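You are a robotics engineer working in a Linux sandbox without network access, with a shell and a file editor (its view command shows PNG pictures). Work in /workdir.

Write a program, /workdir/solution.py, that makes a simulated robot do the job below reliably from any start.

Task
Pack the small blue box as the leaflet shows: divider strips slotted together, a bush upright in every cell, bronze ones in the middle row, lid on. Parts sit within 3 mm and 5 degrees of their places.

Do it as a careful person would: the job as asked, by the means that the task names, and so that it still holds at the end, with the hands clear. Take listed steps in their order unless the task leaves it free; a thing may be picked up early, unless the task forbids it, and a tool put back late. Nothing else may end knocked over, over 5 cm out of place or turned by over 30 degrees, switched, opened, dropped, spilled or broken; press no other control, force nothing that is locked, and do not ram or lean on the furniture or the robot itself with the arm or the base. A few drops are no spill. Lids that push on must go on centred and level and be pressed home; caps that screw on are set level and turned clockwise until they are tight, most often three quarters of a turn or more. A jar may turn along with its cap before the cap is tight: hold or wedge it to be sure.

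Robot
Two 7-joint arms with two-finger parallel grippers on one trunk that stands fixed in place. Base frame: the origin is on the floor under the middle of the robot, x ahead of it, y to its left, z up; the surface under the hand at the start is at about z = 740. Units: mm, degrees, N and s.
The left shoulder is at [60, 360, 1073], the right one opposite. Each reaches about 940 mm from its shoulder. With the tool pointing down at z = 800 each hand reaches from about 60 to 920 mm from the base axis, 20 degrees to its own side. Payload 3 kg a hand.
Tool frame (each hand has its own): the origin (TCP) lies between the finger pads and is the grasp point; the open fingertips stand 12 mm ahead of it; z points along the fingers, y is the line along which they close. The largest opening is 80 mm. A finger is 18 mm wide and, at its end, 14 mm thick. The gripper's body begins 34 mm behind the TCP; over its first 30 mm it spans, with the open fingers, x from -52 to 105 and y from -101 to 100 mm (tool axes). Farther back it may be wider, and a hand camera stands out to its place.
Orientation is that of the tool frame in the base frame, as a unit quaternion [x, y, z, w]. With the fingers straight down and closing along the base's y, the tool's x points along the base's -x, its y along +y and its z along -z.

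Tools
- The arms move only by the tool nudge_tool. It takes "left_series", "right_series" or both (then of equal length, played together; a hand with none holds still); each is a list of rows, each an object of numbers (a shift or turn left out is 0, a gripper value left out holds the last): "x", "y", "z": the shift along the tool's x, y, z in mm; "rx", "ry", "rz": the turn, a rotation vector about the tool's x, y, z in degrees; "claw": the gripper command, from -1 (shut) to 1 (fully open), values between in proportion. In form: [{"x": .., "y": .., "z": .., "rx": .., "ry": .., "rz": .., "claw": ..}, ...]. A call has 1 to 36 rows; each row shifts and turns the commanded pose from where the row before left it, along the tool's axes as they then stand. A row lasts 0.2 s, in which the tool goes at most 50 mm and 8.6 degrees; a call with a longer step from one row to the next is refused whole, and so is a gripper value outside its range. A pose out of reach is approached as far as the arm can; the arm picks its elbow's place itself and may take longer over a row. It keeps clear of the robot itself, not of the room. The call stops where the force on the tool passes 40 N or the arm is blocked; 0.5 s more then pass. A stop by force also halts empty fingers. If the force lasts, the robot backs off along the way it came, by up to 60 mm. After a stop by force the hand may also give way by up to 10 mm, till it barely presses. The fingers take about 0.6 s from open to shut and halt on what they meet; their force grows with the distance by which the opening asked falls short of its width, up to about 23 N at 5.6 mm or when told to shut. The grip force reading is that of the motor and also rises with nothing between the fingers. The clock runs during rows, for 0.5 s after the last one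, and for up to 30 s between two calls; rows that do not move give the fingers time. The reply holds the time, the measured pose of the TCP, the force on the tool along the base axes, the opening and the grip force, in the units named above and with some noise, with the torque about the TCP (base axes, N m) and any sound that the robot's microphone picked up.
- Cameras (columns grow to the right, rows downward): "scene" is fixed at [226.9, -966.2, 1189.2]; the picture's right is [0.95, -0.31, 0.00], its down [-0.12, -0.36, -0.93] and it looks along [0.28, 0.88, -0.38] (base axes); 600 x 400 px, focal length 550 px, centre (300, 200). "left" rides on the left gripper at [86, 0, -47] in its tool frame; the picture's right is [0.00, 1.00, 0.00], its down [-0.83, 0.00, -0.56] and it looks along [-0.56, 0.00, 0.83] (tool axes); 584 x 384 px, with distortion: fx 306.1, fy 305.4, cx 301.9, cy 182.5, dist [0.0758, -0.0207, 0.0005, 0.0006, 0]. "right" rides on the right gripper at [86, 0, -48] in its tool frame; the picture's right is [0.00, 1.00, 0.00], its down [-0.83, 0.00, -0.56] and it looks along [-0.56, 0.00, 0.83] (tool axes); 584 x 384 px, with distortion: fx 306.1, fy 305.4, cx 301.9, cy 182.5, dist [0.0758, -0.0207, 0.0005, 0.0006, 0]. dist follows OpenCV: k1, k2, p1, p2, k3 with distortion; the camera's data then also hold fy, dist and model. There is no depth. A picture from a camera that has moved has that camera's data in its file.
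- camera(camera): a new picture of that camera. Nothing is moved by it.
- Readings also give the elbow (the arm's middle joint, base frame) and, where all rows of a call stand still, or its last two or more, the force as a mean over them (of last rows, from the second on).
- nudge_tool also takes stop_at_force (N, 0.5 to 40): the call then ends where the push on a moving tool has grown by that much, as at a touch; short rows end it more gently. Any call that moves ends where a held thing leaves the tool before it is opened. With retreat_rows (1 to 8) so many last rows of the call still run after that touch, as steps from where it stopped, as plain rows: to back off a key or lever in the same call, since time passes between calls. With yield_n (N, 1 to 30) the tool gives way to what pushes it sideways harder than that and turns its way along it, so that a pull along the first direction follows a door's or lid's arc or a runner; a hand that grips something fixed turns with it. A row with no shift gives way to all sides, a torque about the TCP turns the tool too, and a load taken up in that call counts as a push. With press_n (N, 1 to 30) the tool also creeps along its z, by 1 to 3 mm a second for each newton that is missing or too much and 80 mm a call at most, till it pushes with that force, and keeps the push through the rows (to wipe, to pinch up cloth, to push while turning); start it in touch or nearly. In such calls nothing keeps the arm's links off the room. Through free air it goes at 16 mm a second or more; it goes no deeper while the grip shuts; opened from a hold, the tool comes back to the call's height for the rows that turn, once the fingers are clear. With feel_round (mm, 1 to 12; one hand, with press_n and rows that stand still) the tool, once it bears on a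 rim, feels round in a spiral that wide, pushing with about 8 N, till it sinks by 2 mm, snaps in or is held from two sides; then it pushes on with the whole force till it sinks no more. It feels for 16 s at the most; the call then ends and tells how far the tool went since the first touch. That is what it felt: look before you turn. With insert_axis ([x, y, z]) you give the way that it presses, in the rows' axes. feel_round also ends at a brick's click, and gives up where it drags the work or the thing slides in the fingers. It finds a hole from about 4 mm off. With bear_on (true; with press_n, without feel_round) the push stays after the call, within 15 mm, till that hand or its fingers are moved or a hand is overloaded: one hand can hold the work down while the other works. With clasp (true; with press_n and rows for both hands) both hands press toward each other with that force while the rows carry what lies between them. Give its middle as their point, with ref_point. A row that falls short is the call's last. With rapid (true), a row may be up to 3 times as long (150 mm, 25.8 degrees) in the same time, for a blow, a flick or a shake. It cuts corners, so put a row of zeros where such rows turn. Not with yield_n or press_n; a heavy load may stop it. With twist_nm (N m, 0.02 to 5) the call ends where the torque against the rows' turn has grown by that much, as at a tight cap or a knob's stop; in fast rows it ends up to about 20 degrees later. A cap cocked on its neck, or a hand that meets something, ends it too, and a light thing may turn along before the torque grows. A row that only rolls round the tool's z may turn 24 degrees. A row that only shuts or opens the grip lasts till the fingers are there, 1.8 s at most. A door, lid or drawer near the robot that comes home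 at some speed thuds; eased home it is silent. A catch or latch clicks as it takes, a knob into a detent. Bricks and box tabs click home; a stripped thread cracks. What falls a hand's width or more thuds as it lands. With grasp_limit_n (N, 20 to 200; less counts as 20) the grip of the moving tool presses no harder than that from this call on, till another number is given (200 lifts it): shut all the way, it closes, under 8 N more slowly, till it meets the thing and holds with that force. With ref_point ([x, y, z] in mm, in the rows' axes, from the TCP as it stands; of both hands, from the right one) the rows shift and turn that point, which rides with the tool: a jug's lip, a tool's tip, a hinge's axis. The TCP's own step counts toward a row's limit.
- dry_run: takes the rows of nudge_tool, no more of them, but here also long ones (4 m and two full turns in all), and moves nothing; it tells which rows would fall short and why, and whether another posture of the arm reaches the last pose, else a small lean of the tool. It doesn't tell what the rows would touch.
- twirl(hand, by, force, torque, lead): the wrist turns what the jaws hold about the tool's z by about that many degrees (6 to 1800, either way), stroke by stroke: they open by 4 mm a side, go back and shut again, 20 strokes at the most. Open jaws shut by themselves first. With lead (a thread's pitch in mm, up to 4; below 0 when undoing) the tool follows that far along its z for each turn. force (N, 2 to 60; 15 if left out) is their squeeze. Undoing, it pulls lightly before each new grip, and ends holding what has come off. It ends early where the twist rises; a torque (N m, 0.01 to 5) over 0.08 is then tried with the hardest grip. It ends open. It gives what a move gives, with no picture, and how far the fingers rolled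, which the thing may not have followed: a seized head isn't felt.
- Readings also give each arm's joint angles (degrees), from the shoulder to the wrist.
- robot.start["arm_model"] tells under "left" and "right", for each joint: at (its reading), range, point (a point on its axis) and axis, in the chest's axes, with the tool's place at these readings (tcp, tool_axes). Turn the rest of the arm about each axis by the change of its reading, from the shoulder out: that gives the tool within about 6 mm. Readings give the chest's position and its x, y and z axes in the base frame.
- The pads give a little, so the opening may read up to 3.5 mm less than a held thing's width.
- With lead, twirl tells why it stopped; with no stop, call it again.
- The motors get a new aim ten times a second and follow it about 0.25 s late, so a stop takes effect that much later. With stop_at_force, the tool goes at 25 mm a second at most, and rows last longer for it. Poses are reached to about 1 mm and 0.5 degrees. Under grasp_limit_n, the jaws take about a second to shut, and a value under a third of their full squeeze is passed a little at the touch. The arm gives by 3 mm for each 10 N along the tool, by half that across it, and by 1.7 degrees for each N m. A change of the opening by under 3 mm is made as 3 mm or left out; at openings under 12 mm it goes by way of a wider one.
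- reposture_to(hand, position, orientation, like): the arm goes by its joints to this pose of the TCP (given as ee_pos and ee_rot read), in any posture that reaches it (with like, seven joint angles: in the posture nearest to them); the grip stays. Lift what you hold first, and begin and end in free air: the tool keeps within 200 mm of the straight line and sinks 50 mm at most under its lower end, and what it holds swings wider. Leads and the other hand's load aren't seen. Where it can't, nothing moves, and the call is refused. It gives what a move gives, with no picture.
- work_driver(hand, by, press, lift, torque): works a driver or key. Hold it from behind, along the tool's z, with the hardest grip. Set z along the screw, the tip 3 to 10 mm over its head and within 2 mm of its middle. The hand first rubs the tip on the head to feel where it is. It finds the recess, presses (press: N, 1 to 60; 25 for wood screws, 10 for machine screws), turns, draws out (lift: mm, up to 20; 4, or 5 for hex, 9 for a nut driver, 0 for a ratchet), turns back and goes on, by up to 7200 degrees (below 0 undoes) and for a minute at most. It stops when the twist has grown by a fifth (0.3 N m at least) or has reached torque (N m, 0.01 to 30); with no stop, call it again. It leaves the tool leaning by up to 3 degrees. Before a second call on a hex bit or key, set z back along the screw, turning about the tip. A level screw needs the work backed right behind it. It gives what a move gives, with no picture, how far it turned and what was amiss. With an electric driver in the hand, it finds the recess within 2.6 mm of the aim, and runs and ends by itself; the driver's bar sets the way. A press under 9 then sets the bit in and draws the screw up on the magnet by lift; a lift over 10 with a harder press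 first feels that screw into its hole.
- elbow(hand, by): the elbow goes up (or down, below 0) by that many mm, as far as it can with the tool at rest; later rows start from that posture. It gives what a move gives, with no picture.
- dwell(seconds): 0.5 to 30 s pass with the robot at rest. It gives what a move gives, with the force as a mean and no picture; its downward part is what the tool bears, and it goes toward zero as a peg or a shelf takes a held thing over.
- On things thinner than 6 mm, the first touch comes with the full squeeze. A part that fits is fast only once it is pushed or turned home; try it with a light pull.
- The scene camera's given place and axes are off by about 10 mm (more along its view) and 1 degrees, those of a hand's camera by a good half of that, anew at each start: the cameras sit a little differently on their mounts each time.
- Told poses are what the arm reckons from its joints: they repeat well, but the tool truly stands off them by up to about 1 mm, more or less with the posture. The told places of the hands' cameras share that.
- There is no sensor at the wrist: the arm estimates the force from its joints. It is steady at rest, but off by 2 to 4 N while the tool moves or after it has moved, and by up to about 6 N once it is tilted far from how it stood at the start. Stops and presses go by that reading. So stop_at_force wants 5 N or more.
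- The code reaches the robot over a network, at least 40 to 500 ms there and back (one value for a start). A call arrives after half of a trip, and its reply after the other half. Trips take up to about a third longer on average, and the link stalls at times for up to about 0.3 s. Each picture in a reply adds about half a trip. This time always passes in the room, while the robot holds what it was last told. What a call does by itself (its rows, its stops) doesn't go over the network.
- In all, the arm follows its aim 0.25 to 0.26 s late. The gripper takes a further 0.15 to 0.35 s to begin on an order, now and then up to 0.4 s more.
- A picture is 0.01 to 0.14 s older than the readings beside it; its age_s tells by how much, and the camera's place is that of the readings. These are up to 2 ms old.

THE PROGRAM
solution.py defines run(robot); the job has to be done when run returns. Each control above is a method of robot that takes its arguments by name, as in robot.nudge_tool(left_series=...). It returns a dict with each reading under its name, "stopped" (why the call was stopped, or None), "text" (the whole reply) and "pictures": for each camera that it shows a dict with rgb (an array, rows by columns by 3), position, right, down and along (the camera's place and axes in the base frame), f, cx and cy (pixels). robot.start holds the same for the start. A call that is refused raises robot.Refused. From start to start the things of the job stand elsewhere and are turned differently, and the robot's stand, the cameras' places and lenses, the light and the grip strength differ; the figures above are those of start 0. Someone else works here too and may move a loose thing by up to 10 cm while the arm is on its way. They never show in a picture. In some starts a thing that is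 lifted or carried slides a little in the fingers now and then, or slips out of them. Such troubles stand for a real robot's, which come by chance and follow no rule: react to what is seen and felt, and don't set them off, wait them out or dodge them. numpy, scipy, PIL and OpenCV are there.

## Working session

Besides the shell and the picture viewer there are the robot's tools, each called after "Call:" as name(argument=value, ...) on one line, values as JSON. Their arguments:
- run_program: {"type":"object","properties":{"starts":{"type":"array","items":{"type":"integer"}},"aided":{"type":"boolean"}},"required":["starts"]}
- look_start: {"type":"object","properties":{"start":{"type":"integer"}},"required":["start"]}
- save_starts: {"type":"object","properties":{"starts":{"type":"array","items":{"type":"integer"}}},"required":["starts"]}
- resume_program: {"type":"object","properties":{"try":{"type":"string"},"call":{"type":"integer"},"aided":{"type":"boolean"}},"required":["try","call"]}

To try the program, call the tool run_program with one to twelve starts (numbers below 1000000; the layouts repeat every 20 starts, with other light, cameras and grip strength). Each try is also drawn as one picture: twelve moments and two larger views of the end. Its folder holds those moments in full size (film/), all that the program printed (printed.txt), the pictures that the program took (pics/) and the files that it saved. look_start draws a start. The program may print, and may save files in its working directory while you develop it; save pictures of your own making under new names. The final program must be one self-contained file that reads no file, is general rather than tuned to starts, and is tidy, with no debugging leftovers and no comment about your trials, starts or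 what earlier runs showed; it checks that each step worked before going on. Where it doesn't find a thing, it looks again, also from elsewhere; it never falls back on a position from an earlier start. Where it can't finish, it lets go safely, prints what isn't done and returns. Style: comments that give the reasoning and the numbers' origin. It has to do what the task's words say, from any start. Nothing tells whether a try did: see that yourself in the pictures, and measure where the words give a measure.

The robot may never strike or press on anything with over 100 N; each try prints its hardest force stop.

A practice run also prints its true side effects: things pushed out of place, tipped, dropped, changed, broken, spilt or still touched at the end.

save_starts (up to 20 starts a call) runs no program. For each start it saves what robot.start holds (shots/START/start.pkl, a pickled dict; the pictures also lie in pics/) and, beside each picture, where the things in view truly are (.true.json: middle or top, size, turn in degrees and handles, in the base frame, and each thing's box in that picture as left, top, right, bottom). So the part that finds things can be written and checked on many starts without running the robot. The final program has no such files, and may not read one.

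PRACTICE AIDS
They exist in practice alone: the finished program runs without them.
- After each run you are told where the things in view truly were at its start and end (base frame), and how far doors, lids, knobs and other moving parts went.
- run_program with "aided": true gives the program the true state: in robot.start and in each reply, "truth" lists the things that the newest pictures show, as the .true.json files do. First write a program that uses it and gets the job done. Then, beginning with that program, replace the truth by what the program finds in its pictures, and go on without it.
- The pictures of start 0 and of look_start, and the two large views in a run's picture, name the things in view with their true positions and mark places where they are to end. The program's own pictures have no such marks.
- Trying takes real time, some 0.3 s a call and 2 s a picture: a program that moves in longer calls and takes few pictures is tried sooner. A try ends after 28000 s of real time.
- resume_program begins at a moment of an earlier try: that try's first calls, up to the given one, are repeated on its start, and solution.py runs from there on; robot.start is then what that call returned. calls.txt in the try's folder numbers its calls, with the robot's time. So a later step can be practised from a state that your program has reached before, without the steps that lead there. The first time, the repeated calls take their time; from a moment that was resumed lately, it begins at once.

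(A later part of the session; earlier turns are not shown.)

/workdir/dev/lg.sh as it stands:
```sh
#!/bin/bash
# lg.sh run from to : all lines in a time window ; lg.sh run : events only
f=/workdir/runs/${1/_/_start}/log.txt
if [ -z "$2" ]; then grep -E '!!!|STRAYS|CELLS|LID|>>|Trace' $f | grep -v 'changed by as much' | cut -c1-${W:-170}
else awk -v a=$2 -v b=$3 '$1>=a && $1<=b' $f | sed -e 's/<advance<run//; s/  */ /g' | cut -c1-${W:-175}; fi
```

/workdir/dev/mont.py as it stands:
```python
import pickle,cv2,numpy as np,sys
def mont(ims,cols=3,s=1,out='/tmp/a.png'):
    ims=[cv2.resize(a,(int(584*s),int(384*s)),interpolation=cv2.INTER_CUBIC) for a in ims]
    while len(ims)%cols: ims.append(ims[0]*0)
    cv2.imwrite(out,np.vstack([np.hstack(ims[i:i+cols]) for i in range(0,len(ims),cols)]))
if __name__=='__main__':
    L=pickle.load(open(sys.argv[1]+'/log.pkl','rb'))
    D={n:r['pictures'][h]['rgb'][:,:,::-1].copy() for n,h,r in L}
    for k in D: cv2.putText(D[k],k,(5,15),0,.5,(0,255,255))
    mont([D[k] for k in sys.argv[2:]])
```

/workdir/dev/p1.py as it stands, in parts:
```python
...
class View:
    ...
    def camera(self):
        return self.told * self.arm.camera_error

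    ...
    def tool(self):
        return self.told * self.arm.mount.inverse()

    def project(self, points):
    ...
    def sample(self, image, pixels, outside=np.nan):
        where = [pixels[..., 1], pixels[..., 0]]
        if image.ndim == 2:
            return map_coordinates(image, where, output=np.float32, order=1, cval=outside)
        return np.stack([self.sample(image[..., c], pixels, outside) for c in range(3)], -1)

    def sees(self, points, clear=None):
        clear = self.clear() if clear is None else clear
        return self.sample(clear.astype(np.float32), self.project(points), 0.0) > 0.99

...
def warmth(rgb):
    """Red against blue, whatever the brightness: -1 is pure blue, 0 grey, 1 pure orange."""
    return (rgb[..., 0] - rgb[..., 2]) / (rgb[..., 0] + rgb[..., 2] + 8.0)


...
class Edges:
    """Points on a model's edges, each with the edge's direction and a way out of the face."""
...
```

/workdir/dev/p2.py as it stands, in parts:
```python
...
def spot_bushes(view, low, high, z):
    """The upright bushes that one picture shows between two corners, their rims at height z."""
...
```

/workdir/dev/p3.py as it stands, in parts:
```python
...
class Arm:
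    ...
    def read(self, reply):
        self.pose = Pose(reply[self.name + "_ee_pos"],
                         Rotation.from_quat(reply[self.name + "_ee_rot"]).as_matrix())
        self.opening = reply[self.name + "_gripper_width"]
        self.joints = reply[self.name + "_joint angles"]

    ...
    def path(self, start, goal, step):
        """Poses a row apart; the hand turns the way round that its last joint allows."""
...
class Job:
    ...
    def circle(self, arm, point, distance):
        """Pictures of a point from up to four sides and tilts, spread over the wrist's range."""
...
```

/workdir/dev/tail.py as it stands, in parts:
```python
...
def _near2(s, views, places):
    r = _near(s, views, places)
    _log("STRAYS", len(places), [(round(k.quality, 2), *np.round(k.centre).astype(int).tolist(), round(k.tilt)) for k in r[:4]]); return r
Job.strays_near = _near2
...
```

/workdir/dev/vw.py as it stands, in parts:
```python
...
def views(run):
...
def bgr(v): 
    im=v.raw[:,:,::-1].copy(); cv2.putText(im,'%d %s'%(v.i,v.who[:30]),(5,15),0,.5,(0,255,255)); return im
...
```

```bash
cd /workdir; dev/lg.sh 013_33; echo; W=200 dev/lg.sh 013_33 345 385
```

```text
  51.1 CELLS - - - - - - - - - - - -
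 251.5 !!! Setback TEST DROP bench
 311.2 CELLS - - - - - - - - - - - -
 311.2 STRAYS 286 [(np.float64(1.46), 650, -169, 758, 90), (np.float64(1.45), 651, -169, 758, 90), (np.float64(1.43), 651, -169, 759, 89), (np.float64(1.4), 650, -170, 75
 311.2 STRAYS 63 []
 351.5 STRAYS 9 [(np.float64(1.41), 651, -169, 758, 90)]
 437.4 CELLS - - - - - - - - - - - -
 437.4 STRAYS 266 [(np.float64(1.37), 705, -106, 758, 89)]
 437.4 STRAYS 63 []
 475.7 STRAYS 9 [(np.float64(1.48), 706, -106, 759, 90)]
 561.5 CELLS - - - - - - - - - - - -
 561.5 STRAYS 237 [(np.float64(1.52), 689, -25, 759, 87), (np.float64(1.45), 688, -24, 759, 89)]
 561.5 STRAYS 63 [(np.float64(1.53), 468, -2, 779, 52), (np.float64(1.41), 545, -65, 782, 88), (np.float64(1.39), 511, -84, 782, 87), (np.float64(1.33), 580, -45, 781, 87
 597.9 STRAYS 9 [(np.float64(1.31), 469, -11, 781, 89)]
 611.2 !!! Setback the fingers missed the fallen bush
 677.0 CELLS - - - - - - - - - - - -
 677.0 STRAYS 252 [(np.float64(1.48), 690, -25, 758, 89), (np.float64(1.41), 689, -25, 759, 90)]
 677.0 STRAYS 63 []
 723.7 STRAYS 9 [(np.float64(1.52), 691, -24, 759, 88)]
 816.2 CELLS - - - - - - - - - - - -
 816.2 STRAYS 262 [(np.float64(1.47), 646, 40, 759, 89), (np.float64(1.42), 648, 40, 758, 88)]
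 816.2 STRAYS 63 []
 852.9 STRAYS 9 [(np.float64(1.54), 648, 40, 759, 89)]
 941.0 CELLS - - - - - - - - - - - -
 941.0 STRAYS 272 [(np.float64(1.41), 693, -24, 759, 89), (np.float64(1.35), 691, -24, 760, 90), (np.float64(1.33), 351, -310, 757, 86)]
 941.0 STRAYS 63 [(np.float64(1.42), 545, -65, 781, 87), (np.float64(1.39), 510, -85, 781, 87), (np.float64(1.34), 467, -3, 778, 52), (np.float64(1.27), 538, -68, 787, 88
 986.0 STRAYS 9 [(np.float64(1.29), 548, -67, 780, 89)]
1002.3 !!! Setback the fingers missed the fallen bush
1062.4 CELLS - - - - - - - - - - - -
1062.4 STRAYS 258 [(np.float64(1.45), 694, -24, 758, 89)]
1062.4 STRAYS 63 []
1100.7 STRAYS 9 [(np.float64(1.52), 696, -24, 758, 89)]
1188.1 CELLS - - - - - - - - - - - -
1188.1 STRAYS 235 [(np.float64(1.47), 694, -104, 758, 90), (np.float64(1.35), 689, -104, 758, 90)]
1188.1 STRAYS 63 []
1227.9 STRAYS 9 [(np.float64(1.48), 694, -104, 758, 90)]

 347.3 R travel<circle<rescue 14 [ 635.9 -134.2 852.2] w 80.0 F [-1. -0.2 -0.2] q [-12 39 41 108 -56 57 -51] 
 347.3 LOOK 59 right circle<rescue<advance
 351.5 R travel<circle<rescue 13 [ 646.1 -170. 859.5] w 80.0 F [-0.8 2.1 -2.1] q [ -34 48 58 109 -52 54 -139] 
 351.5 LOOK 60 right circle<rescue<advance
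 351.5 STRAYS 9 [(np.float64(1.41), 651, -169, 758, 90)]
 358.7 R travel<rescue<advance 21 [ 651.6 -168.7 835. ] w 49.9 F [-1.2 1.2 -1. ] q [-16 39 36 110 -33 43 -13] 
 360.0 R take<rescue<advance 2 [ 650.8 -169.4 809.4] w 49.9 F [-0.1 0.5 -1.7] q [-15 41 34 109 -35 40 -12] 
 363.6 R lower<take<rescue 13 [ 651.8 -169.2 774.5] w 49.9 F [-0.6 1.1 -0.9] q [-13 45 31 108 -37 38 -11] 
 365.1 R grip<take<rescue 1 [ 651.8 -169.2 774.4] w 39.7 F [-0.4 1. -0.9] q [-13 45 31 108 -37 38 -11] 
 367.0 R lift<rescue<advance 5 [ 651.5 -169.7 824.8] w 39.7 F [ 0.7 0.5 -3.1] q [-15 39 35 109 -33 42 -13] 
 370.3 R travel<rescue<advance 11 [ 694.6 -104.1 870. ] w 39.7 F [-0.2 -0.5 -4.5] q [ 0 40 26 95 -22 50 42] 
 372.3 R travel<set_down<rescue 5 [ 694. -104.2 799. ] w 39.7 F [-0.5 0.6 -2.6] q [ 3 48 22 93 -24 44 44] 
 375.3 R lower<set_down<rescue 10 [ 693.9 -104. 774.3] w 39.7 F [-0.1 -0.7 1.2] q [ 2 51 23 92 -26 42 45] 
 376.7 R grip<let_go<set_down 1 [ 693.8 -104. 773.4] w 49.9 F [ 0.6 0.8 -0.8] q [ 2 51 22 92 -26 42 45] 
 378.7 R lift<let_go<set_down 5 [ 693.9 -104.1 822.6] w 49.9 F [-0.8 1.3 -1.9] q [ 1 45 24 94 -24 46 44] 
 380.7 R travel<rescue<advance 5 [ 693.5 -104. 905.6] w 49.9 F [-0.5 0.4 -0.6] q [ 0 37 27 95 -20 53 42] 
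 384.2 R park<use<sweep 12 [ 580.5 -480. 999.6] w 49.9 F [-0.8 0.3 -2.5] q [-35 3 22 127 -2 51 -12] 
```

```bash
cd /workdir; ls runs/013_start33 | head -20; grep STOCK runs/013_start33/log.txt | cut -c1-400 | head -3; python dev/vw.py 013_33:47,48,49,50,51,52
```

```text
calls.txt
film
film.png
log.txt
pics
printed.txt
solution.py
views.pkl
  77.7 STOCK [('s', 650, -429, 0.09), ('s', 465, -200, 0.06), ('s', 382, -237, 0.05), ('s', 510, -469, 0.08), ('s', 412, -456, 0.08), ('s', 643, -249, 0.09), ('b', 638, -336, 0.46), ('s', 507, -314, 0.09), ('b', 718, -186, 0.43), ('b', 542, -245, 0.44), ('b', 582, -402, 0.46), ('s', 551, -560, 0.09)] ['short', 'short', 'short', 'long', 'long'] P[685.9 209.1 740.1] r[174.5  -0.    0. ] cells ------
 311.2 STOCK [('s', 383, -237, 0.04), ('s', 466, -200, 0.06), ('s', 644, -250, 0.09), ('s', 510, -470, 0.08), ('s', 412, -456, 0.09), ('s', 650, -429, 0.09), ('b', 718, -186, 0.45), ('b', 542, -244, 0.43), ('b', 640, -344, 0.46), ('b', 582, -403, 0.45), ('s', 550, -561, 0.12)] [] P[685.9 209.2 740.1] r[174.4   0.    0. ] cells ------------ [True, True, True, True, True]
 437.4 STOCK [('s', 650, -429, 0.11), ('s', 466, -200, 0.07), ('s', 412, -456, 0.08), ('b', 718, -186, 0.45), ('s', 643, -249, 0.09), ('b', 542, -245, 0.44), ('s', 382, -238, 0.07), ('b', 583, -403, 0.44), ('s', 510, -469, 0.08), ('b', 640, -344, 0.46), ('s', 551, -560, 0.09)] [] P[686.1 209.2 740.1] r[174.7   0.    0. ] cells ------------ [True, True, True, True, True]
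```

View /tmp/a.png

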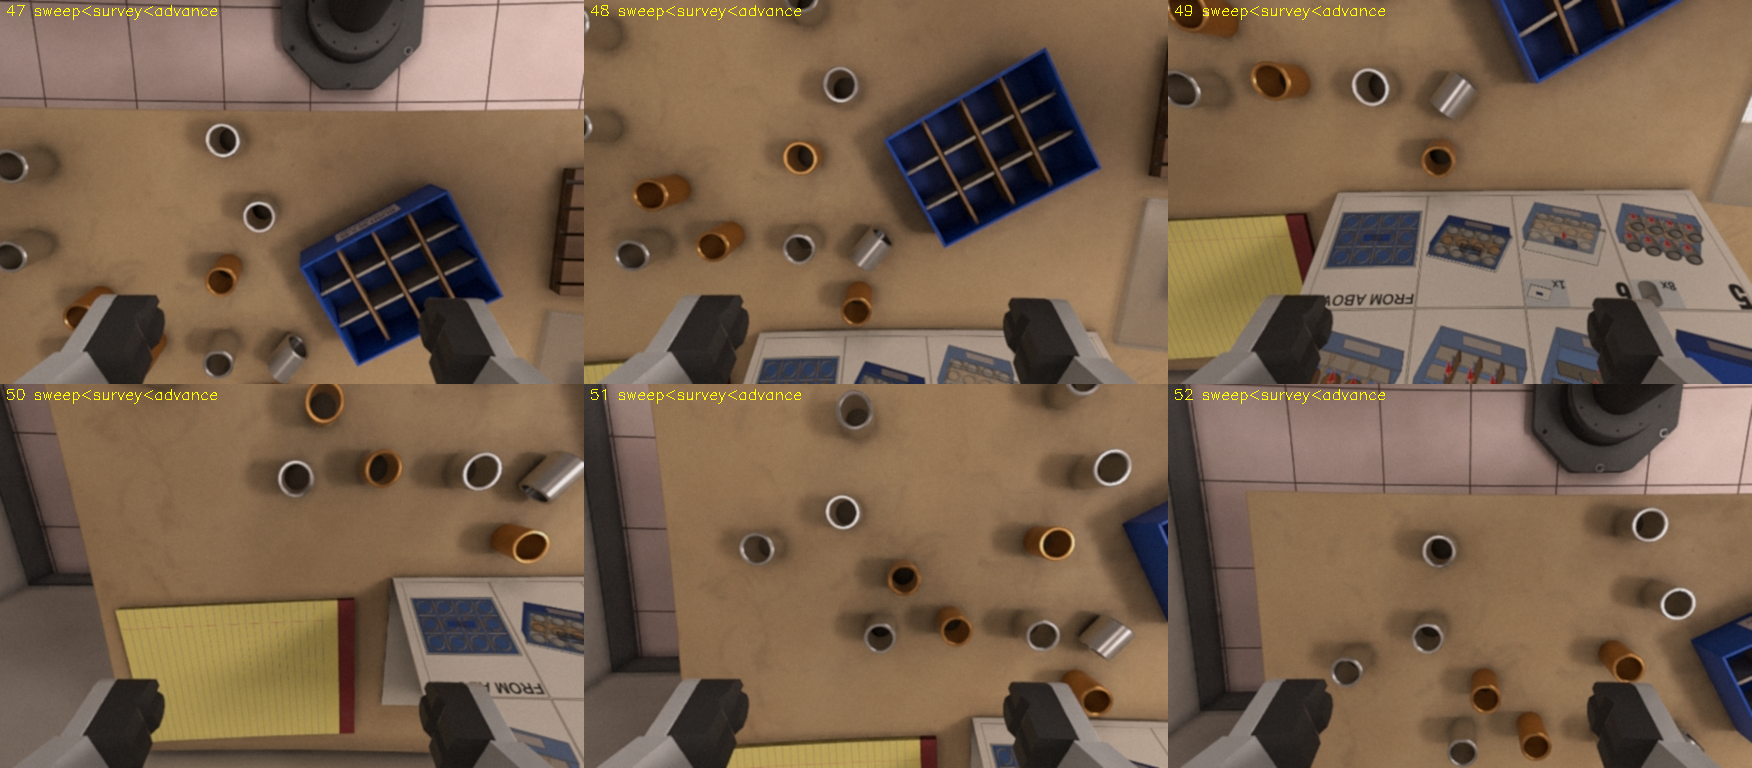

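```bash
cd /workdir; sed -i 's/(round(k.quality, 2), /(round(float(k.quality), 2), /' dev/tail.py; dev/lg.sh 013_30 | sed 's/np.float64//g'; grep STOCK runs/013_start30/log.txt | cut -c1-420 | sed -n 3,8p; echo; dev/lg.sh 013_21 | sed 's/np.float64//g'
```

```text
  42.3 CELLS - - - - - - - - - - - -
 219.4 !!! Setback TEST DROP bench
 268.4 CELLS - - - - - - - - - - - -
 268.4 STRAYS 234 [((1.49), 473, -436, 758, 87), ((1.28), 471, -440, 758, 89)]
 268.4 STRAYS 63 []
 308.1 STRAYS 9 [((1.34), 473, -436, 758, 88)]
 382.9 CELLS - - - - - - - - - - - -
 461.0 !!! Setback TEST DROP box
 509.1 CELLS b0.6 b1.0 - - - - - - - - - -
 509.1 STRAYS 197 [((1.43), 492, -154, 758, 90), ((1.43), 492, -154, 758, 90)]
 509.1 STRAYS 63 []
 544.2 STRAYS 9 [((1.58), 492, -154, 758, 90)]
 618.0 CELLS b0.6 b1.1 - - - - - - - - - -
 650.0 !!! Setback no bronze bush was found
 699.6 CELLS b0.7 b1.0 b1.2 - - - - - - - - -
 710.6 !!! Setback no bronze bush was found
 759.9 CELLS b0.6 b1.1 b1.3 - - - - - - - - -
 840.1 !!! Setback TEST DROP box
 889.5 CELLS b0.7 b1.2 b1.3 b1.0 s1.8 - - - - - - -
 889.5 STRAYS 168 [((1.45), 466, -162, 758, 90)]
 889.5 STRAYS 63 []
 924.2 STRAYS 9 [((1.53), 466, -162, 758, 89)]
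 998.1 CELLS b0.6 b1.1 b1.2 b0.8 s1.7 - - - - - - -
1069.4 !!! Setback TEST DROP bench
1119.5 CELLS b0.6 b1.2 b1.2 b0.9 s1.7 s0.8 s1.2 - - - - -
1224.4 !!! Setback TEST DROP box
1273.1 CELLS b0.6 b1.1 b1.2 b1.0 s1.7 s0.8 s1.3 s1.0 s1.4 s1.0 - -
1273.1 STRAYS 124 [((1.37), 461, -161, 758, 89)]
1273.1 STRAYS 63 []
1311.2 STRAYS 9 [((1.5), 462, -161, 758, 89)]
1388.0 CELLS b0.6 b1.1 b1.0 b0.8 s1.7 s0.7 s1.2 s0.8 s1.2 s1.0 - -
1407.5      >> stopped in row 5 (right hand): the held thing left the tool; the commanded pose is now the measured one
1407.5 !!! Setback a part slipped out of the right hand
1459.2 CELLS b0.6 b1.1 b1.2 b0.9 s1.7 s0.9 s1.2 s0.9 s1.3 s0.9 - -
1459.2 STRAYS 139 [((1.5), 571, -241, 759, 90), ((1.49), 571, -241, 759, 90)]
1459.2 STRAYS 63 []
1502.3 STRAYS 9 [((1.54), 572, -241, 758, 88)]
1580.5 CELLS b0.6 b1.1 b1.2 b0.9 s1.9 s0.9 s1.4 s1.1 s1.4 s0.9 - -
1652.5 CELLS b0.6 b1.1 b1.2 b0.9 s1.7 s0.8 s1.3 s1.0 s1.2 s0.9 s1.3 s0.7
1700.0 LID True P[-0.1 -1.3 -0.1] r[-179.8   -0.     1.4]
 382.9 STOCK [('s', 339, -150, 0.08), ('b', 643, -160, 0.45), ('s', 517, -432, 0.09), ('s', 398, -426, 0.04), ('s', 468, -352, 0.1), ('b', 520, -237, 0.43), ('s', 365, -321, 0.1), ('b', 635, -306, 0.44), ('b', 397, -256, 0.42), ('s', 430, -514, 0.1), ('s', 546, -343, 0.11), ('s', 533, -517, 0.11)] [] P[668.8 299.5 739.6] r[129.8  -0.    0. ] cells ------------ [True, True, True, True, True]
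 509.1 STOCK [('s', 469, -352, 0.11), ('s', 338, -150, 0.1), ('b', 397, -256, 0.43), ('s', 430, -515, 0.1), ('s', 399, -426, 0.09), ('s', 365, -322, 0.1), ('s', 517, -432, 0.1), ('s', 546, -343, 0.11), ('b', 635, -306, 0.45)] [] P[669.  299.8 739.6] r[129.9   0.    0. ] cells bb---------- [True, True, True, True, True]
 618.0 STOCK [('s', 517, -432, 0.09), ('s', 398, -426, 0.07), ('s', 338, -150, 0.1), ('s', 598, -472, 0.12), ('s', 365, -321, 0.1), ('b', 397, -256, 0.4), ('s', 468, -352, 0.1), ('b', 635, -306, 0.44), ('s', 430, -515, 0.1), ('s', 546, -343, 0.11)] [] P[668.8 299.5 739.6] r[129.6   0.    0. ] cells bb---------- [True, True, True, True, True]
 699.6 STOCK [('s', 338, -150, 0.07), ('s', 517, -432, 0.1), ('s', 398, -426, 0.1), ('s', 468, -352, 0.1), ('s', 430, -514, 0.1), ('s', 365, -321, 0.1), ('b', 635, -306, 0.44), ('s', 598, -472, 0.11), ('s', 547, -342, 0.11)] [] P[669.  299.4 739.6] r[129.9  -0.    0. ] cells bbb--------- [True, True, True, True, True]
 759.9 STOCK [('s', 598, -472, 0.12), ('s', 517, -432, 0.1), ('s', 365, -321, 0.1), ('s', 469, -352, 0.11), ('s', 430, -514, 0.1), ('s', 339, -150, 0.1), ('s', 547, -343, 0.1), ('b', 635, -306, 0.44), ('s', 399, -426, 0.1)] [] P[668.8 299.7 739.6] r[129.9   0.   -0. ] cells bbb--------- [True, True, True, True, True]
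 889.5 STOCK [('s', 517, -432, 0.09), ('s', 468, -352, 0.11), ('s', 365, -322, 0.1), ('s', 598, -472, 0.11), ('s', 547, -343, 0.11), ('s', 430, -515, 0.11)] [] P[668.8 299.5 739.6] r[129.6  -0.    0. ] cells bbbbs------- [True, True, True, True, True]

  38.0 CELLS - - - - - - - - - - - -
 211.7 !!! Setback TEST DROP bench
 256.1 CELLS - - - - - - - - - - - -
 324.8 !!! Setback TEST DROP box
 369.4 CELLS b0.6 b0.9 - - - - - - - - - -
 369.4 STRAYS 187 []
 369.4 STRAYS 63 [((1.69), 547, -98, 786, 57)]
 406.5 STRAYS 9 [((1.69), 546, -97, 786, 57)]
 479.9 CELLS b0.6 b1.1 - - - - - - - - - -
 518.8 !!! Setback the fingers missed the bush
 566.9 CELLS b0.7 b1.2 b0.4 - - - - - - - - -
 595.3      >> stopped in row 7 (right hand): the held thing left the tool; the commanded pose is now the measured one
 595.3 !!! Setback a part slipped out of the right hand
 639.0 CELLS b0.5 b0.9 b0.3 - - - - - - - - -
 699.8 !!! Setback TEST DROP box
 745.3 CELLS b0.8 b0.9 b3.0 b1.6 s0.6 - - - - - - -
 745.3 STRAYS 116 []
 745.3 STRAYS 63 [((1.82), 507, -118, 786, 32)]
 788.3 STRAYS 9 [((1.77), 507, -118, 786, 33)]
 856.1 CELLS b0.8 b1.1 b3.0 b1.5 s0.5 - - - - - - -
 926.9 CELLS b0.8 b0.9 - b1.6 s0.5 - - - - - - -
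 959.5 !!! Setback the bush caught on its way in
1012.2 CELLS b0.7 b0.9 - b1.5 s0.5 - - - - - - -
1093.1      >> heard: thud
1093.1 !!! Setback TEST DROP bench
1137.0 CELLS b0.9 b1.2 b0.5 b1.5 s0.5 s0.9 s0.7 - - - - -
1137.0 STRAYS 118 [((1.64), 475, -308, 757, 89), ((1.53), 475, -309, 755, 88)]
1137.0 STRAYS 63 []
1175.4 STRAYS 9 [((1.5), 475, -308, 758, 89)]
1245.7 CELLS b0.7 b0.9 b0.5 b1.6 s0.6 s0.6 s0.8 - - - - -
1245.7 STRAYS 115 [((1.58), 506, -249, 758, 89), ((1.56), 506, -249, 758, 88)]
1245.7 STRAYS 63 []
1283.7 STRAYS 9 [((1.53), 506, -249, 758, 89)]
1354.3 CELLS b0.8 b1.3 b0.5 b1.6 s0.5 s0.9 s0.9 - - - - -
1441.3 !!! Setback TEST DROP box
1486.5 CELLS b0.9 b1.2 s1.7 b1.6 s0.6 s0.8 s0.7 s1.2 s0.4 s1.4 - -
1486.5 STRAYS 92 []
1486.5 STRAYS 63 [((1.76), 502, -78, 803, 0), ((1.76), 502, -78, 803, 0)]
1529.6 STRAYS 9 [((1.7), 502, -78, 803, 1), ((1.27), 495, -78, 804, 14)]
1597.7 CELLS b0.8 b0.9 b0.6 b1.6 s0.6 s0.8 s0.7 s1.0 s0.4 s1.0 - -
1665.8 CELLS b0.7 b0.8 b0.5 b1.6 s0.6 s0.8 s0.8 s1.1 s0.3 s1.1 s0.5 s1.9
1713.6 LID True P[ 0.7 -1.4 -0.1] r[-0.   0.2 -2. ]
```

```bash
cd /workdir; dev/lg.sh 013_23 | sed 's/np.float64//g'; echo; dev/lg.sh 013_20 | sed 's/np.float64//g' | head -70
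```

```text
  40.9 CELLS - - - - - - - - - - - -
 170.6 CELLS - - - - - - - - - - - -
 324.6 !!! Setback TEST DROP bench
 370.9 CELLS - - - - - - - - - - - -
 438.7 !!! Setback TEST DROP box
 485.2 CELLS b0.3 b0.3 - - - - - - - - - -
 485.2 STRAYS 199 []
 485.2 STRAYS 63 [((1.72), 654, -69, 782, 53)]
 528.6 STRAYS 9 [((1.7), 654, -70, 782, 53)]
 602.0 CELLS b0.3 b0.4 - - - - - - - - - -
 602.0 STRAYS 192 [((1.6), 645, -196, 757, 90)]
 602.0 STRAYS 63 []
 637.7 STRAYS 9 [((1.65), 645, -196, 758, 90)]
 648.7      >> stopped in row 5 (right hand): the held thing left the tool; the commanded pose is now the measured one
 648.7 !!! Setback the right arm was stopped on its way
 698.3 CELLS b0.4 b0.4 - - - - - - - - - -
 799.9 !!! Setback TEST DROP box
 848.6 CELLS b0.4 b0.4 b1.0 b0.8 s0.8 - - - - - - -
 848.6 STRAYS 180 []
 848.6 STRAYS 63 [((1.7), 700, -50, 804, 0), ((1.35), 698, -54, 805, 12), ((1.34), 702, -50, 804, 8)]
 883.6 STRAYS 9 [((1.7), 700, -50, 804, 0)]
 955.5 CELLS b0.4 b0.4 b0.8 b0.9 s0.9 - - - - - - -
1020.0 !!! Setback TEST DROP bench
1068.9 CELLS b0.4 b0.5 b0.8 b0.9 s1.0 s1.0 s1.0 - - - - -
1068.9 STRAYS 178 [((1.58), 724, -399, 758, 88)]
1068.9 STRAYS 63 [((1.35), 653, -73, 780, 87), ((1.33), 646, 18, 779, 68), ((1.32), 656, -112, 783, 87), ((1.3), 699, -104, 799, 8
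1110.1 STRAYS 9 [((1.56), 723, -399, 758, 89)]
1122.9      >> stopped in row 5 (right hand): the held thing left the tool; the commanded pose is now the measured one
1122.9 !!! Setback the right arm was stopped on its way
1170.4 CELLS b0.4 b0.4 b0.9 b0.9 s0.7 s0.9 s0.9 - - - - -
1170.4 STRAYS 181 [((1.59), 708, -404, 758, 87), ((1.54), 708, -404, 758, 88)]
1170.4 STRAYS 63 []
1207.0 STRAYS 9 [((1.48), 707, -404, 758, 88)]
1280.0 CELLS b0.4 b0.5 b0.6 b0.9 s0.8 s0.9 s1.0 - - - - -
1375.8 !!! Setback TEST DROP box
1422.5 CELLS b0.5 b0.5 - b0.9 s1.0 s1.2 s0.8 s1.1 s0.4 s0.7 - -
1422.5 STRAYS 149 []
1422.5 STRAYS 63 [((1.75), 689, -53, 804, 0), ((1.75), 689, -53, 804, 0)]
1458.2 STRAYS 9 [((1.73), 689, -53, 804, 0), ((1.4), 693, -66, 781, 88), ((1.33), 698, -66, 781, 88)]
1528.2 CELLS b0.4 b0.4 b1.3 b0.8 s0.9 s0.9 s0.9 s0.9 s0.4 s0.7 - -
1607.1 CELLS b0.3 b0.5 b1.0 b0.9 s0.8 s0.9 s0.9 s1.0 s0.4 s0.7 s0.9 s0.4
1651.1 LID True P[-1.2 -0.6 -0.4] r[-180.     0.1   -0.1]

  45.6 CELLS - - - - - - - - - - - -
 228.8 !!! Setback TEST DROP bench
 282.0 CELLS - - - - - - - - - - - -
 282.0 STRAYS 176 [((1.73), 424, -343, 757, 89)]
 282.0 STRAYS 63 []
 323.5 STRAYS 9 [((1.56), 424, -343, 758, 88)]
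 403.4 CELLS - - - - - - - - - - - -
 403.4 STRAYS 181 [((1.78), 455, -280, 757, 89), ((1.28), 451, -278, 757, 89)]
 403.4 STRAYS 63 []
 443.0 STRAYS 9 [((1.69), 455, -280, 758, 90)]
 523.0 CELLS - - - - - - - - - - - -
 566.0      >> stopped in row 4 (right hand): the held thing left the tool; the commanded pose is now the measured one
 566.0 !!! Setback a part slipped out of the right hand
 618.2 CELLS b1.1 - - - - - - - - - - -
 618.2 STRAYS 176 [((1.78), 590, -430, 757, 89), ((1.77), 590, -430, 757, 89), ((1.73), 590, -430, 757, 89), ((1.67), 590, -430, 7
 618.2 STRAYS 63 []
 662.3 STRAYS 9 [((1.63), 589, -430, 759, 89)]
 741.3 CELLS b1.3 - - - - - - - - - - -
 786.0      >> stopped in row 4 (right hand): the held thing left the tool; the commanded pose is now the measured one
 786.0 !!! Setback a part slipped out of the right hand
 849.0 CELLS b1.0 b1.0 - - - - - - - - - -
 952.3 !!! Setback TEST DROP box
1007.7 CELLS b3.2 b1.1 b0.8 b1.0 s0.5 - - - s3.1 - - -
1088.6 CELLS - b0.9 b0.5 b0.9 s0.2 - - - s2.8 - - -
1179.8 CELLS - b1.0 b0.5 b1.0 s0.6 - - - - - - -
1274.5 !!! Setback TEST DROP bench
1326.2 CELLS b0.9 b0.9 b0.4 b0.8 s0.7 s0.6 s1.8 - - - - -
1326.2 STRAYS 134 [((1.58), 666, -300, 757, 88)]
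1326.2 STRAYS 63 []
1366.2 STRAYS 9 [((1.53), 665, -301, 758, 88)]
1447.4 CELLS b1.0 b0.9 b0.4 b0.9 s0.4 s0.7 s1.9 - - - - -
1495.4      >> stopped in row 5 (right hand): the held thing left the tool; the commanded pose is now the measured one
1495.4 !!! Setback a part slipped out of the right hand
1548.5 CELLS b1.1 b1.0 b0.5 b1.1 s0.6 s0.7 s1.9 s1.7 - - - -
1548.5 STRAYS 121 [((1.55), 670, -103, 758, 90), ((1.5), 671, -103, 757, 89)]
1548.5 STRAYS 63 []
1585.9 STRAYS 9 [((1.57), 671, -103, 759, 90)]
1668.1 CELLS b1.0 b0.9 b0.5 b0.9 s0.5 s0.4 s1.8 s1.5 - - - -
1668.1 STRAYS 129 [((1.48), 612, -152, 758, 89), ((1.48), 612, -152, 758, 89), ((1.47), 611, -152, 758, 88), ((1.43), 611, -152, 7
1668.1 STRAYS 63 []
1712.5 STRAYS 9 [((1.62), 613, -152, 758, 89)]
1793.6 CELLS b1.1 b0.8 b0.5 b1.0 s0.2 s0.5 s1.8 s1.4 - - - -
1818.8      >> stopped in row 24 (right hand): the held thing left the tool; the commanded pose is now the measured one
1818.8 !!! Setback a part slipped out of the right hand
1869.3 CELLS b1.1 b0.9 b0.5 b1.2 s0.4 s0.5 s1.8 s1.5 - - - -
1952.3 !!! Setback TEST DROP box
2004.0 CELLS b1.0 b0.9 b0.5 b1.0 s0.2 s0.6 s1.9 s1.6 s1.0 s1.3 - -
2004.0 STRAYS 107 []
2004.0 STRAYS 63 []
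2052.4 !!! Setback no steel bush was found
2104.3 CELLS b1.0 b0.6 b0.4 b1.0 s0.4 s0.6 s1.8 s1.5 s0.9 s1.3 s2.5 -
2104.3 STRAYS 94 []
2104.3 STRAYS 63 [((1.4), 498, 47, 786, 72)]
2139.4 STRAYS 9 [((1.38), 499, 47, 786, 73)]
2139.4 !!! Setback a fallen bush can't be got at
2194.8 CELLS b1.0 b1.0 b0.6 b1.0 s0.4 s0.6 s1.9 s1.6 s0.9 s1.5 s2.6 -
2194.8 STRAYS 96 []
2194.8 STRAYS 63 []
2294.9 CELLS b1.0 b0.8 b0.4 b0.8 s0.3 s0.6 s1.8 s1.5 s1.0 s1.4 - -
2294.9 STRAYS 100 []
2294.9 STRAYS 63 []
2342.1 !!! Setback no steel bush was found
2393.7 CELLS b1.1 b0.6 b0.5 b1.0 s0.3 s0.7 s1.9 s1.4 s0.9 s1.2 s1.2 -
2393.7 STRAYS 102 []
2393.7 STRAYS 63 []
2393.7 !!! Setback no steel bush was found
2465.4 CELLS b1.1 b0.9 b0.5 b1.0 s0.4 s0.7 s1.9 s1.6 s0.9 s1.4 s1.2 -
2465.4 STRAYS 100 []
2465.4 STRAYS 63 []
2496.3 !!! Setback no steel bush was found
```

```bash
cd /workdir; dev/lg.sh 013_30 618 712 | grep -E 'LOOK|!!!' | grep -v sweep | head -20; cat > /tmp/t.py <<'E'
exec(open('dev/vw.py').read())
V=views('013_start30')
ims=[]
for v in V:
    if 618<v.t<712 and v.who.startswith('pick_bush'):
        bs=spot_bushes(v,v.tool.p-200,v.tool.p+200,v.arm.table+40)
        print(v.i,[(b.kind,b.middle.round(),round(b.tint,2),round(b.quality,2)) for b in bs]); ims.append(bgr(v))
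mont(ims,cols=2)
E
python /tmp/t.py
```

```text
 618.0 LOOK 119 right circle<measure_box<inspect
 628.1 LOOK 120 right pick_bush<set_bush<advance
 638.5 LOOK 121 right set_bush<advance<_adv2
 647.3 LOOK 122 right set_bush<advance<_adv2
 650.0 LOOK 123 right pick_bush<set_bush<advance
 650.0 !!! Setback no bronze bush was found
 688.8 LOOK 136 right circle<measure_box<inspect
 692.2 LOOK 137 right circle<measure_box<inspect
 696.0 LOOK 138 right circle<measure_box<inspect
 699.6 LOOK 139 right circle<measure_box<inspect
 710.6 LOOK 140 right pick_bush<set_bush<advance
 710.6 !!! Setback no bronze bush was found
120 [('steel', array([ 338., -149.]), 0.06, np.float32(1.62)), ('steel', array([ 365., -321.]), 0.09, np.float32(1.94)), ('bronze', array([ 397., -256.]), 0.47, np.float32(1.99)), ('steel', array([ 469., -351.]), 0.08, np.float32(1.66))]
123 [('steel', array([ 547., -343.]), 0.08, np.float32(1.94)), ('steel', array([ 634., -305.]), 0.18, np.float32(1.65))]
140 [('steel', array([ 547., -342.]), 0.07, np.float32(1.97)), ('steel', array([ 636., -305.]), 0.18, np.float32(1.62))]
```

View /tmp/a.png

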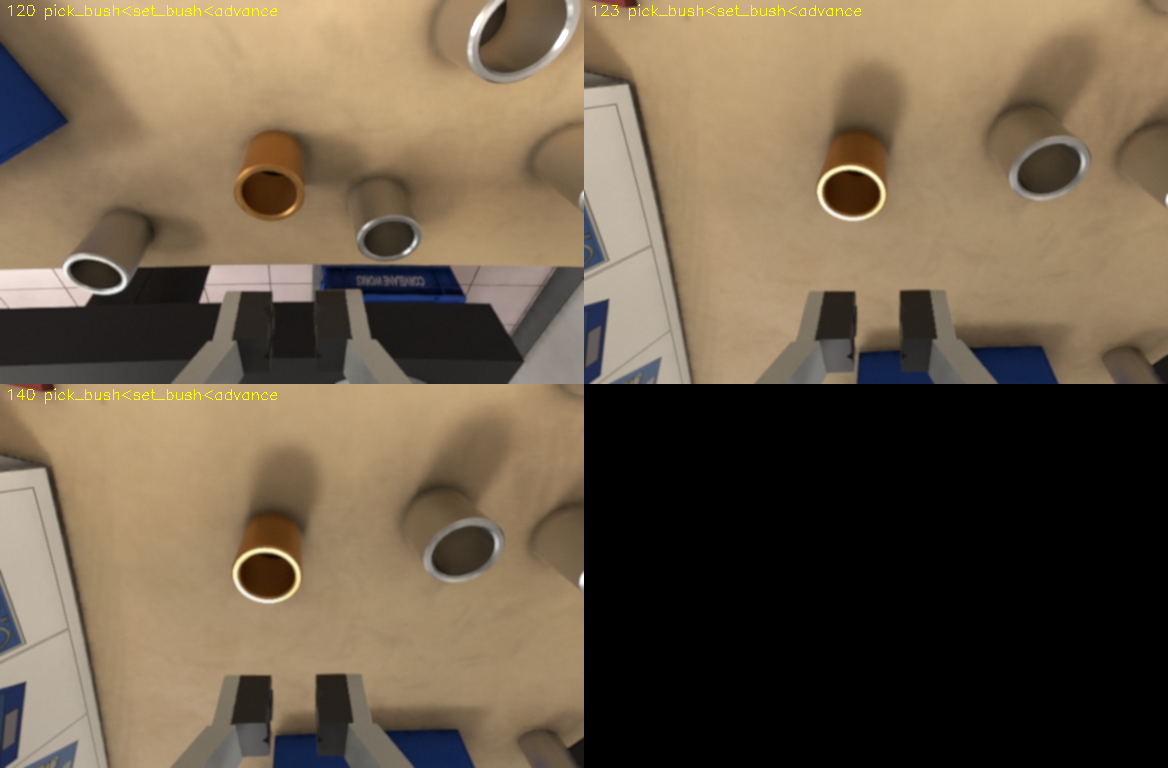

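```bash
cd /workdir; ls runs | tr '\n' ' '; cat > /tmp/t.py <<'E'
exec(open('dev/vw.py').read())
V=views('013_start30')
print(V[123].truth[:3]); print([t['name'] for t in V[119].truth])
E
python /tmp/t.py
```

```text
002_start0 003_start0 004_start0 004_start1 004_start10 004_start3 004_start5 004_start8 005_start0 005_start1 005_start3 006_start0 006_start1 006_start5 007_start0 007_start1 007_start2 007_start3 007_start4 007_start5 008_start0 008_start1 008_start10 008_start4 008_start5 008_start6 008_start7 008_start9 009_start0 010_start0 010_start1 010_start10 010_start11 010_start12 010_start13 010_start3 010_start7 011_start12 012_start12 013_start20 013_start21 013_start23 013_start27 013_start30 013_start33 [{'name': 'small transit box', 'centre': [481.0, -53.0, 763.0], 'size': [179.0, 135.0, 47.0], 'yaw': -161.0, 'tilt': 0, 'foot_top_z': [740.0, 787.0]}, {'name': 'long divider strip', 'centre': [489.0, -74.0, 760.0], 'size': [172.0, 3.0, 32.0], 'yaw': -161.0, 'tilt': 0, 'foot_top_z': [744.0, 776.0]}, {'name': 'long divider strip', 'centre': [474.0, -32.0, 760.0], 'size': [172.0, 3.0, 32.0], 'yaw': -161.0, 'tilt': 0, 'foot_top_z': [744.0, 776.0]}]
['small transit box', 'long divider strip', 'long divider strip', 'short divider strip', 'short divider strip', 'short divider strip', 'steel bush', 'steel bush', 'steel bush', 'steel bush', 'bronze bush', 'bronze bush', 'bronze bush', 'bronze bush', 'steel bush', 'steel bush']
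```

```bash
cd /workdir; cat > dev/t27.py <<'E'
exec(open('dev/vw.py').read())
import glob
from multiprocessing import Pool
def work(run):
    out=[]
    try: V=views(run)
    except Exception as e: print(run,e); return out
    for v in V:
        if not v.who.startswith(('sweep','pick_bush','circle<measure_box<inspect','set_bush')): continue
        if v.who.startswith('sweep') and v.i%3: continue
        clear=v.clear()
        for t in v.truth:
            if 'bush' not in t['name'] or t.get('tilt',0)>3: continue
            c=np.array(t['centre'])+[0,0,20]
            if c[2]>786: continue
            inbox=c[2]>781.5
            ring=lambda r,z=0:Edges.circle(r,z,1).points+c
            if not v.sees(ring(20),clear).all(): continue
            def w(r): return warmth(v.sample(v.rgb,v.project(ring(r))))
            a=w(16); b=np.concatenate([w(r) for r in (6,9,12)]); al=np.concatenate([w(r) for r in (8,10,12,14,16,17)])
            out.append((run,v.i,t['name'][0]=='b',inbox,np.linalg.norm(v.camera.p-c),np.percentile(a,65),np.percentile(b,50),np.percentile(b,80),np.percentile(al,80),np.percentile(al,90)))
    return out
runs=[os.path.basename(r) for r in sorted(glob.glob('runs/01[0-3]_*'))]
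with Pool(2) as p: R=sum(p.map(work,runs),[])
pickle.dump(R,open('/tmp/tint.pkl','wb'))
A=np.array([r[2:] for r in R],float)
for ib in (0,1):
  for br in (0,1):
    S=A[(A[:,0]==br)&(A[:,1]==ib)]
    print('box' if ib else 'bench','bronze' if br else 'steel',len(S))
    for k,n in zip(range(3,8),('rim65','bore50','bore80','all80','all90')): print('   ',n,np.percentile(S[:,k],[0,.2,1,5,50,95,99,99.8,100]))
E
time python dev/t27.py
```

```text
011_start12 [Errno 2] No such file or directory: 'runs/011_start12/views.pkl'
012_start12 [Errno 2] No such file or directory: 'runs/012_start12/views.pkl'
bench steel 694
    rim65 [-0.01 -0.    0.02  0.04  0.09  0.15  0.24  0.26  0.55]
    bore50 [0.1  0.11 0.12 0.15 0.24 0.28 0.31 0.36 0.55]
    bore80 [0.14 0.15 0.16 0.2  0.26 0.32 0.35 0.41 0.57]
    all80 [0.13 0.14 0.16 0.18 0.25 0.3  0.32 0.39 0.56]
    all90 [0.15 0.16 0.18 0.2  0.27 0.32 0.36 0.44 0.57]
bench bronze 293
    rim65 [0.08 0.09 0.11 0.34 0.44 0.5  0.51 0.55 0.61]
    bore50 [0.24 0.24 0.25 0.34 0.68 0.74 0.76 0.77 0.78]
    bore80 [0.34 0.36 0.39 0.47 0.73 0.79 0.82 0.83 0.84]
    all80 [0.41 0.41 0.43 0.48 0.71 0.77 0.78 0.79 0.79]
    all90 [0.46 0.46 0.47 0.52 0.74 0.81 0.83 0.83 0.84]
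box steel 931
    rim65 [-0.02  0.01  0.02  0.03  0.05  0.08  0.12  0.24  0.24]
    bore50 [-0.79 -0.77 -0.74 -0.71 -0.49 -0.26 -0.17 -0.02  0.04]
    bore80 [-0.67 -0.65 -0.63 -0.57 -0.33 -0.16 -0.02  0.23  0.25]
    all80 [-0.02  0.01  0.01  0.02  0.04  0.07  0.1   0.25  0.25]
    all90 [0.02 0.02 0.03 0.04 0.06 0.09 0.14 0.25 0.25]
box bronze 1649
    rim65 [0.06 0.08 0.16 0.33 0.44 0.49 0.5  0.55 0.62]
    bore50 [-0.46 -0.44 -0.4  -0.35 -0.    0.39  0.5   0.57  0.62]
    bore80 [-0.36 -0.33 -0.31 -0.27  0.16  0.53  0.64  0.66  0.7 ]
    all80 [0.06 0.31 0.35 0.38 0.45 0.52 0.59 0.64 0.68]
    all90 [0.1  0.38 0.39 0.41 0.48 0.61 0.68 0.73 0.76]
real	0m34.298s
user	1m2.551s
sys	0m1.376s
```

```bash
cd /workdir; dev/lg.sh 013_21 505 520; echo; dev/lg.sh 013_21 940 961; echo;  dev/lg.sh 013_23 637 650; grep -A0 '>>' runs/013_start23/log.txt | grep -v 'changed by as much' | head
```

```text
 505.9 R lower<set_bush<advance 17 [484.8 -91.2 789.6] w 6.6 F [ 1.5 -1.2 -2.4] q [-33 50 60 130 -69 45 -81] 
 507.4 R grip<let_go<set_bush 1 [484.9 -91.3 789.1] w 13.6 F [ 0.3 -2.1 -2.2] q [-33 50 60 130 -70 45 -81] 
 509.2 R lift<let_go<set_bush 6 [483.8 -91.3 859.1] w 13.6 F [-0.3 -1.7 -2.2] q [-41 44 72 132 -60 50 -86] 
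 509.2 LOOK 102 right set_bush<advance<_adv2
 509.2 fit_box P[509.5 -69.1 739.7] r[23.5 0. 0. ] x [509.5 -69.1 739.7 23.5] share 1.00 n 121
 512.2 R travel<pick_bush<set_bush 10 [ 638. -458.5 853.6] w 13.6 F [ 1.5 -1.5 -2.5] q [-67 47 61 116 -54 52 -96] 
 512.2 LOOK 103 right pick_bush<set_bush<advance
 513.7 R take<pick_bush<set_bush 3 [ 639. -458. 799.3] w 13.6 F [ 1.9 -1.1 -2.4] q [-62 52 54 114 -59 48 -93] 
 516.4 R lower<take<pick_bush 10 [ 639.3 -458.1 772.8] w 13.6 F [ 1.1 -2.1 -1.6] q [-61 55 52 112 -62 47 -92] 
 517.6 R grip<take<pick_bush 1 [ 639.2 -458. 772.8] w 0.0 F [ 1. -1.9 -1.7] q [-61 55 52 112 -62 47 -92] 
 518.8 R grip<take<pick_bush 1 [ 639.2 -458. 772.8] w 14.1 F [ 1. -2. -1.6] q [-61 55 52 112 -62 47 -92] 
 518.8 !!! Setback the fingers missed the bush

 940.3 R park<advance<_adv2 25 [ 579.8 -480.8 998.1] w 79.9 F [-0.2 -1.5 -2.1] q [-116 -13 101 126 16 52 -25] 
 944.0 R park<advance<_adv2 0 [ 580.1 -479.9 1000.3] w 79.9 F [ 1.7 -2.3 -2.4] q [-16 2 3 127 0 51 -13] 
 947.4 R travel<pick_bush<set_bush 14 [457.6 62.5 852.9] w 13.9 F [ 1.3 -1.8 -2.6] q [ 23 26 23 120 -17 36 -2] 
 947.4 LOOK 196 right pick_bush<set_bush<advance
 949.0 R take<pick_bush<set_bush 3 [458.2 64. 800.6] w 13.9 F [ 1.1 -0.6 -1.4] q [ 26 33 20 119 -21 31 1] 
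 951.8 R lower<take<pick_bush 11 [457.7 64.1 772.9] w 13.9 F [ 0.6 -2.2 -2.1] q [ 28 36 18 118 -23 28 2] 
 953.0 R grip<take<pick_bush 1 [457.7 64.1 773. ] w 6.6 F [ 0.2 -2.8 -2.1] q [ 28 36 18 118 -23 28 2] 
 954.5 R lift<pick_bush<set_bush 4 [457.6 63.7 803.2] w 5.5 F [ 0.7 -1. -5.5] q [ 26 32 20 119 -21 31 1] 
 956.7 R travel<set_bush<advance 8 [475.9 -73.4 846.5] w 5.5 F [ 0.5 -1.4 -3.9] q [ 9 18 24 136 -15 29 -24] 
 956.7 LOOK 197 right set_bush<advance<_adv2
 956.7 fit_box P[509.8 -69.2 739.9] r[23.5 0. 0. ] x [509.8 -69.2 739.9 23.5] share 1.00 n 138
 957.9 R set_bush<advance<_adv2 2 [475.8 -72.9 834.4] w 5.5 F [ 0.9 -1.3 -3.3] q [ 10 19 23 136 -16 28 -22] 
 959.5 R lower<set_bush<advance 17 [476.8 -73.4 826.9] w 5.5 F [ 1.7 -1.7 -2.4] q [ 10 20 22 135 -17 27 -22] STOP
 959.5 >> stopped in row 5 (right hand): the force on the tool changed by as much as was asked; the commanded pose now lies on the row's line, as far along as the tool got
 959.5 !!! Setback the bush caught on its way in
 960.7 R back_off<run<run 3 [475.9 -72.9 844.4] w 5.5 F [ 0. -1.7 -3.7] q [ 9 18 24 136 -15 29 -23] 

 637.7 R travel<circle<rescue 13 [ 641. -196.4 859.3] w 80.0 F [0.6 0. 1.6] q [ -42 52 64 111 -58 57 -135] 
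 637.7 LOOK 120 right circle<rescue<advance
 637.7 STRAYS 9 [(np.float64(1.65), 645, -196, 758, 90)]
 640.8 R travel<rescue<advance 6 [ 655.9 -198.7 821.6] w 46.0 F [-0.7 -0.5 2.2] q [ -37 54 58 108 -58 54 -116] 
 641.8 R take<rescue<advance 2 [ 655.9 -198.9 797.1] w 46.0 F [0.8 0. 1.4] q [ -35 56 55 107 -60 52 -115] 
 645.1 R lower<take<rescue 13 [ 655.8 -198.7 761.7] w 46.0 F [-0.1 -0.4 0.3] q [ -33 59 52 105 -63 49 -114] 
 647.0 R grip<take<rescue 1 [ 655.8 -198.8 761.8] w 35.1 F [-0.5 -0.7 0.5] q [ -33 59 52 105 -63 49 -114] 
 648.7 R lift<rescue<advance 5 [ 655.3 -199.4 811.8] w 25.1 F [-1.5 -0.3 0.4] q [ -36 55 57 108 -59 53 -115] STOP
 648.7 >> stopped in row 5 (right hand): the held thing left the tool; the commanded pose is now the measured one
 648.7 !!! Setback the right arm was stopped on its way
--
 648.7      >> stopped in row 5 (right hand): the held thing left the tool; the commanded pose is now the measured one
--
1122.9      >> stopped in row 5 (right hand): the held thing left the tool; the commanded pose is now the measured one
--
```

```bash
cd /workdir; dev/lg.sh 013_20 2085 2140 | grep LOOK | grep circle; cat > /tmp/t.py <<'E'
exec(open('dev/vw.py').read())
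V=views('013_start20')
S=[v for v in V if 2085<v.t<2140 and v.who.startswith('circle')]
print([t for t in S[-1].truth if 'bush' in t['name'] and (t['tilt']>3 or t['centre'][2]>765)], [t for t in S[-1].truth if 'box' in t['name']])
mont([bgr(v) for v in S],cols=4,s=.8)
E
python /tmp/t.py
```

```text
2092.8 LOOK 376 right circle<measure_box<inspect
2096.4 LOOK 377 right circle<measure_box<inspect
2100.4 LOOK 378 right circle<measure_box<inspect
2104.3 LOOK 379 right circle<measure_box<inspect
2128.0 LOOK 380 right circle<rescue<advance
2131.6 LOOK 381 right circle<rescue<advance
2135.6 LOOK 382 right circle<rescue<advance
2139.4 LOOK 383 right circle<rescue<advance
[{'name': 'steel bush', 'centre': [499.0, -3.0, 764.0], 'size': [36.0, 36.0, 40.0], 'yaw': -153.0, 'tilt': 180, 'foot_top_z': [744.0, 784.0]}, {'name': 'steel bush', 'centre': [499.0, 46.0, 785.0], 'size': [36.0, 36.0, 40.0], 'yaw': 87.0, 'tilt': 76, 'foot_top_z': [759.0, 811.0]}] [{'name': 'small transit box', 'centre': [541.0, 21.0, 763.0], 'size': [179.0, 135.0, 47.0], 'yaw': -89.0, 'tilt': 0, 'foot_top_z': [740.0, 787.0]}]
```

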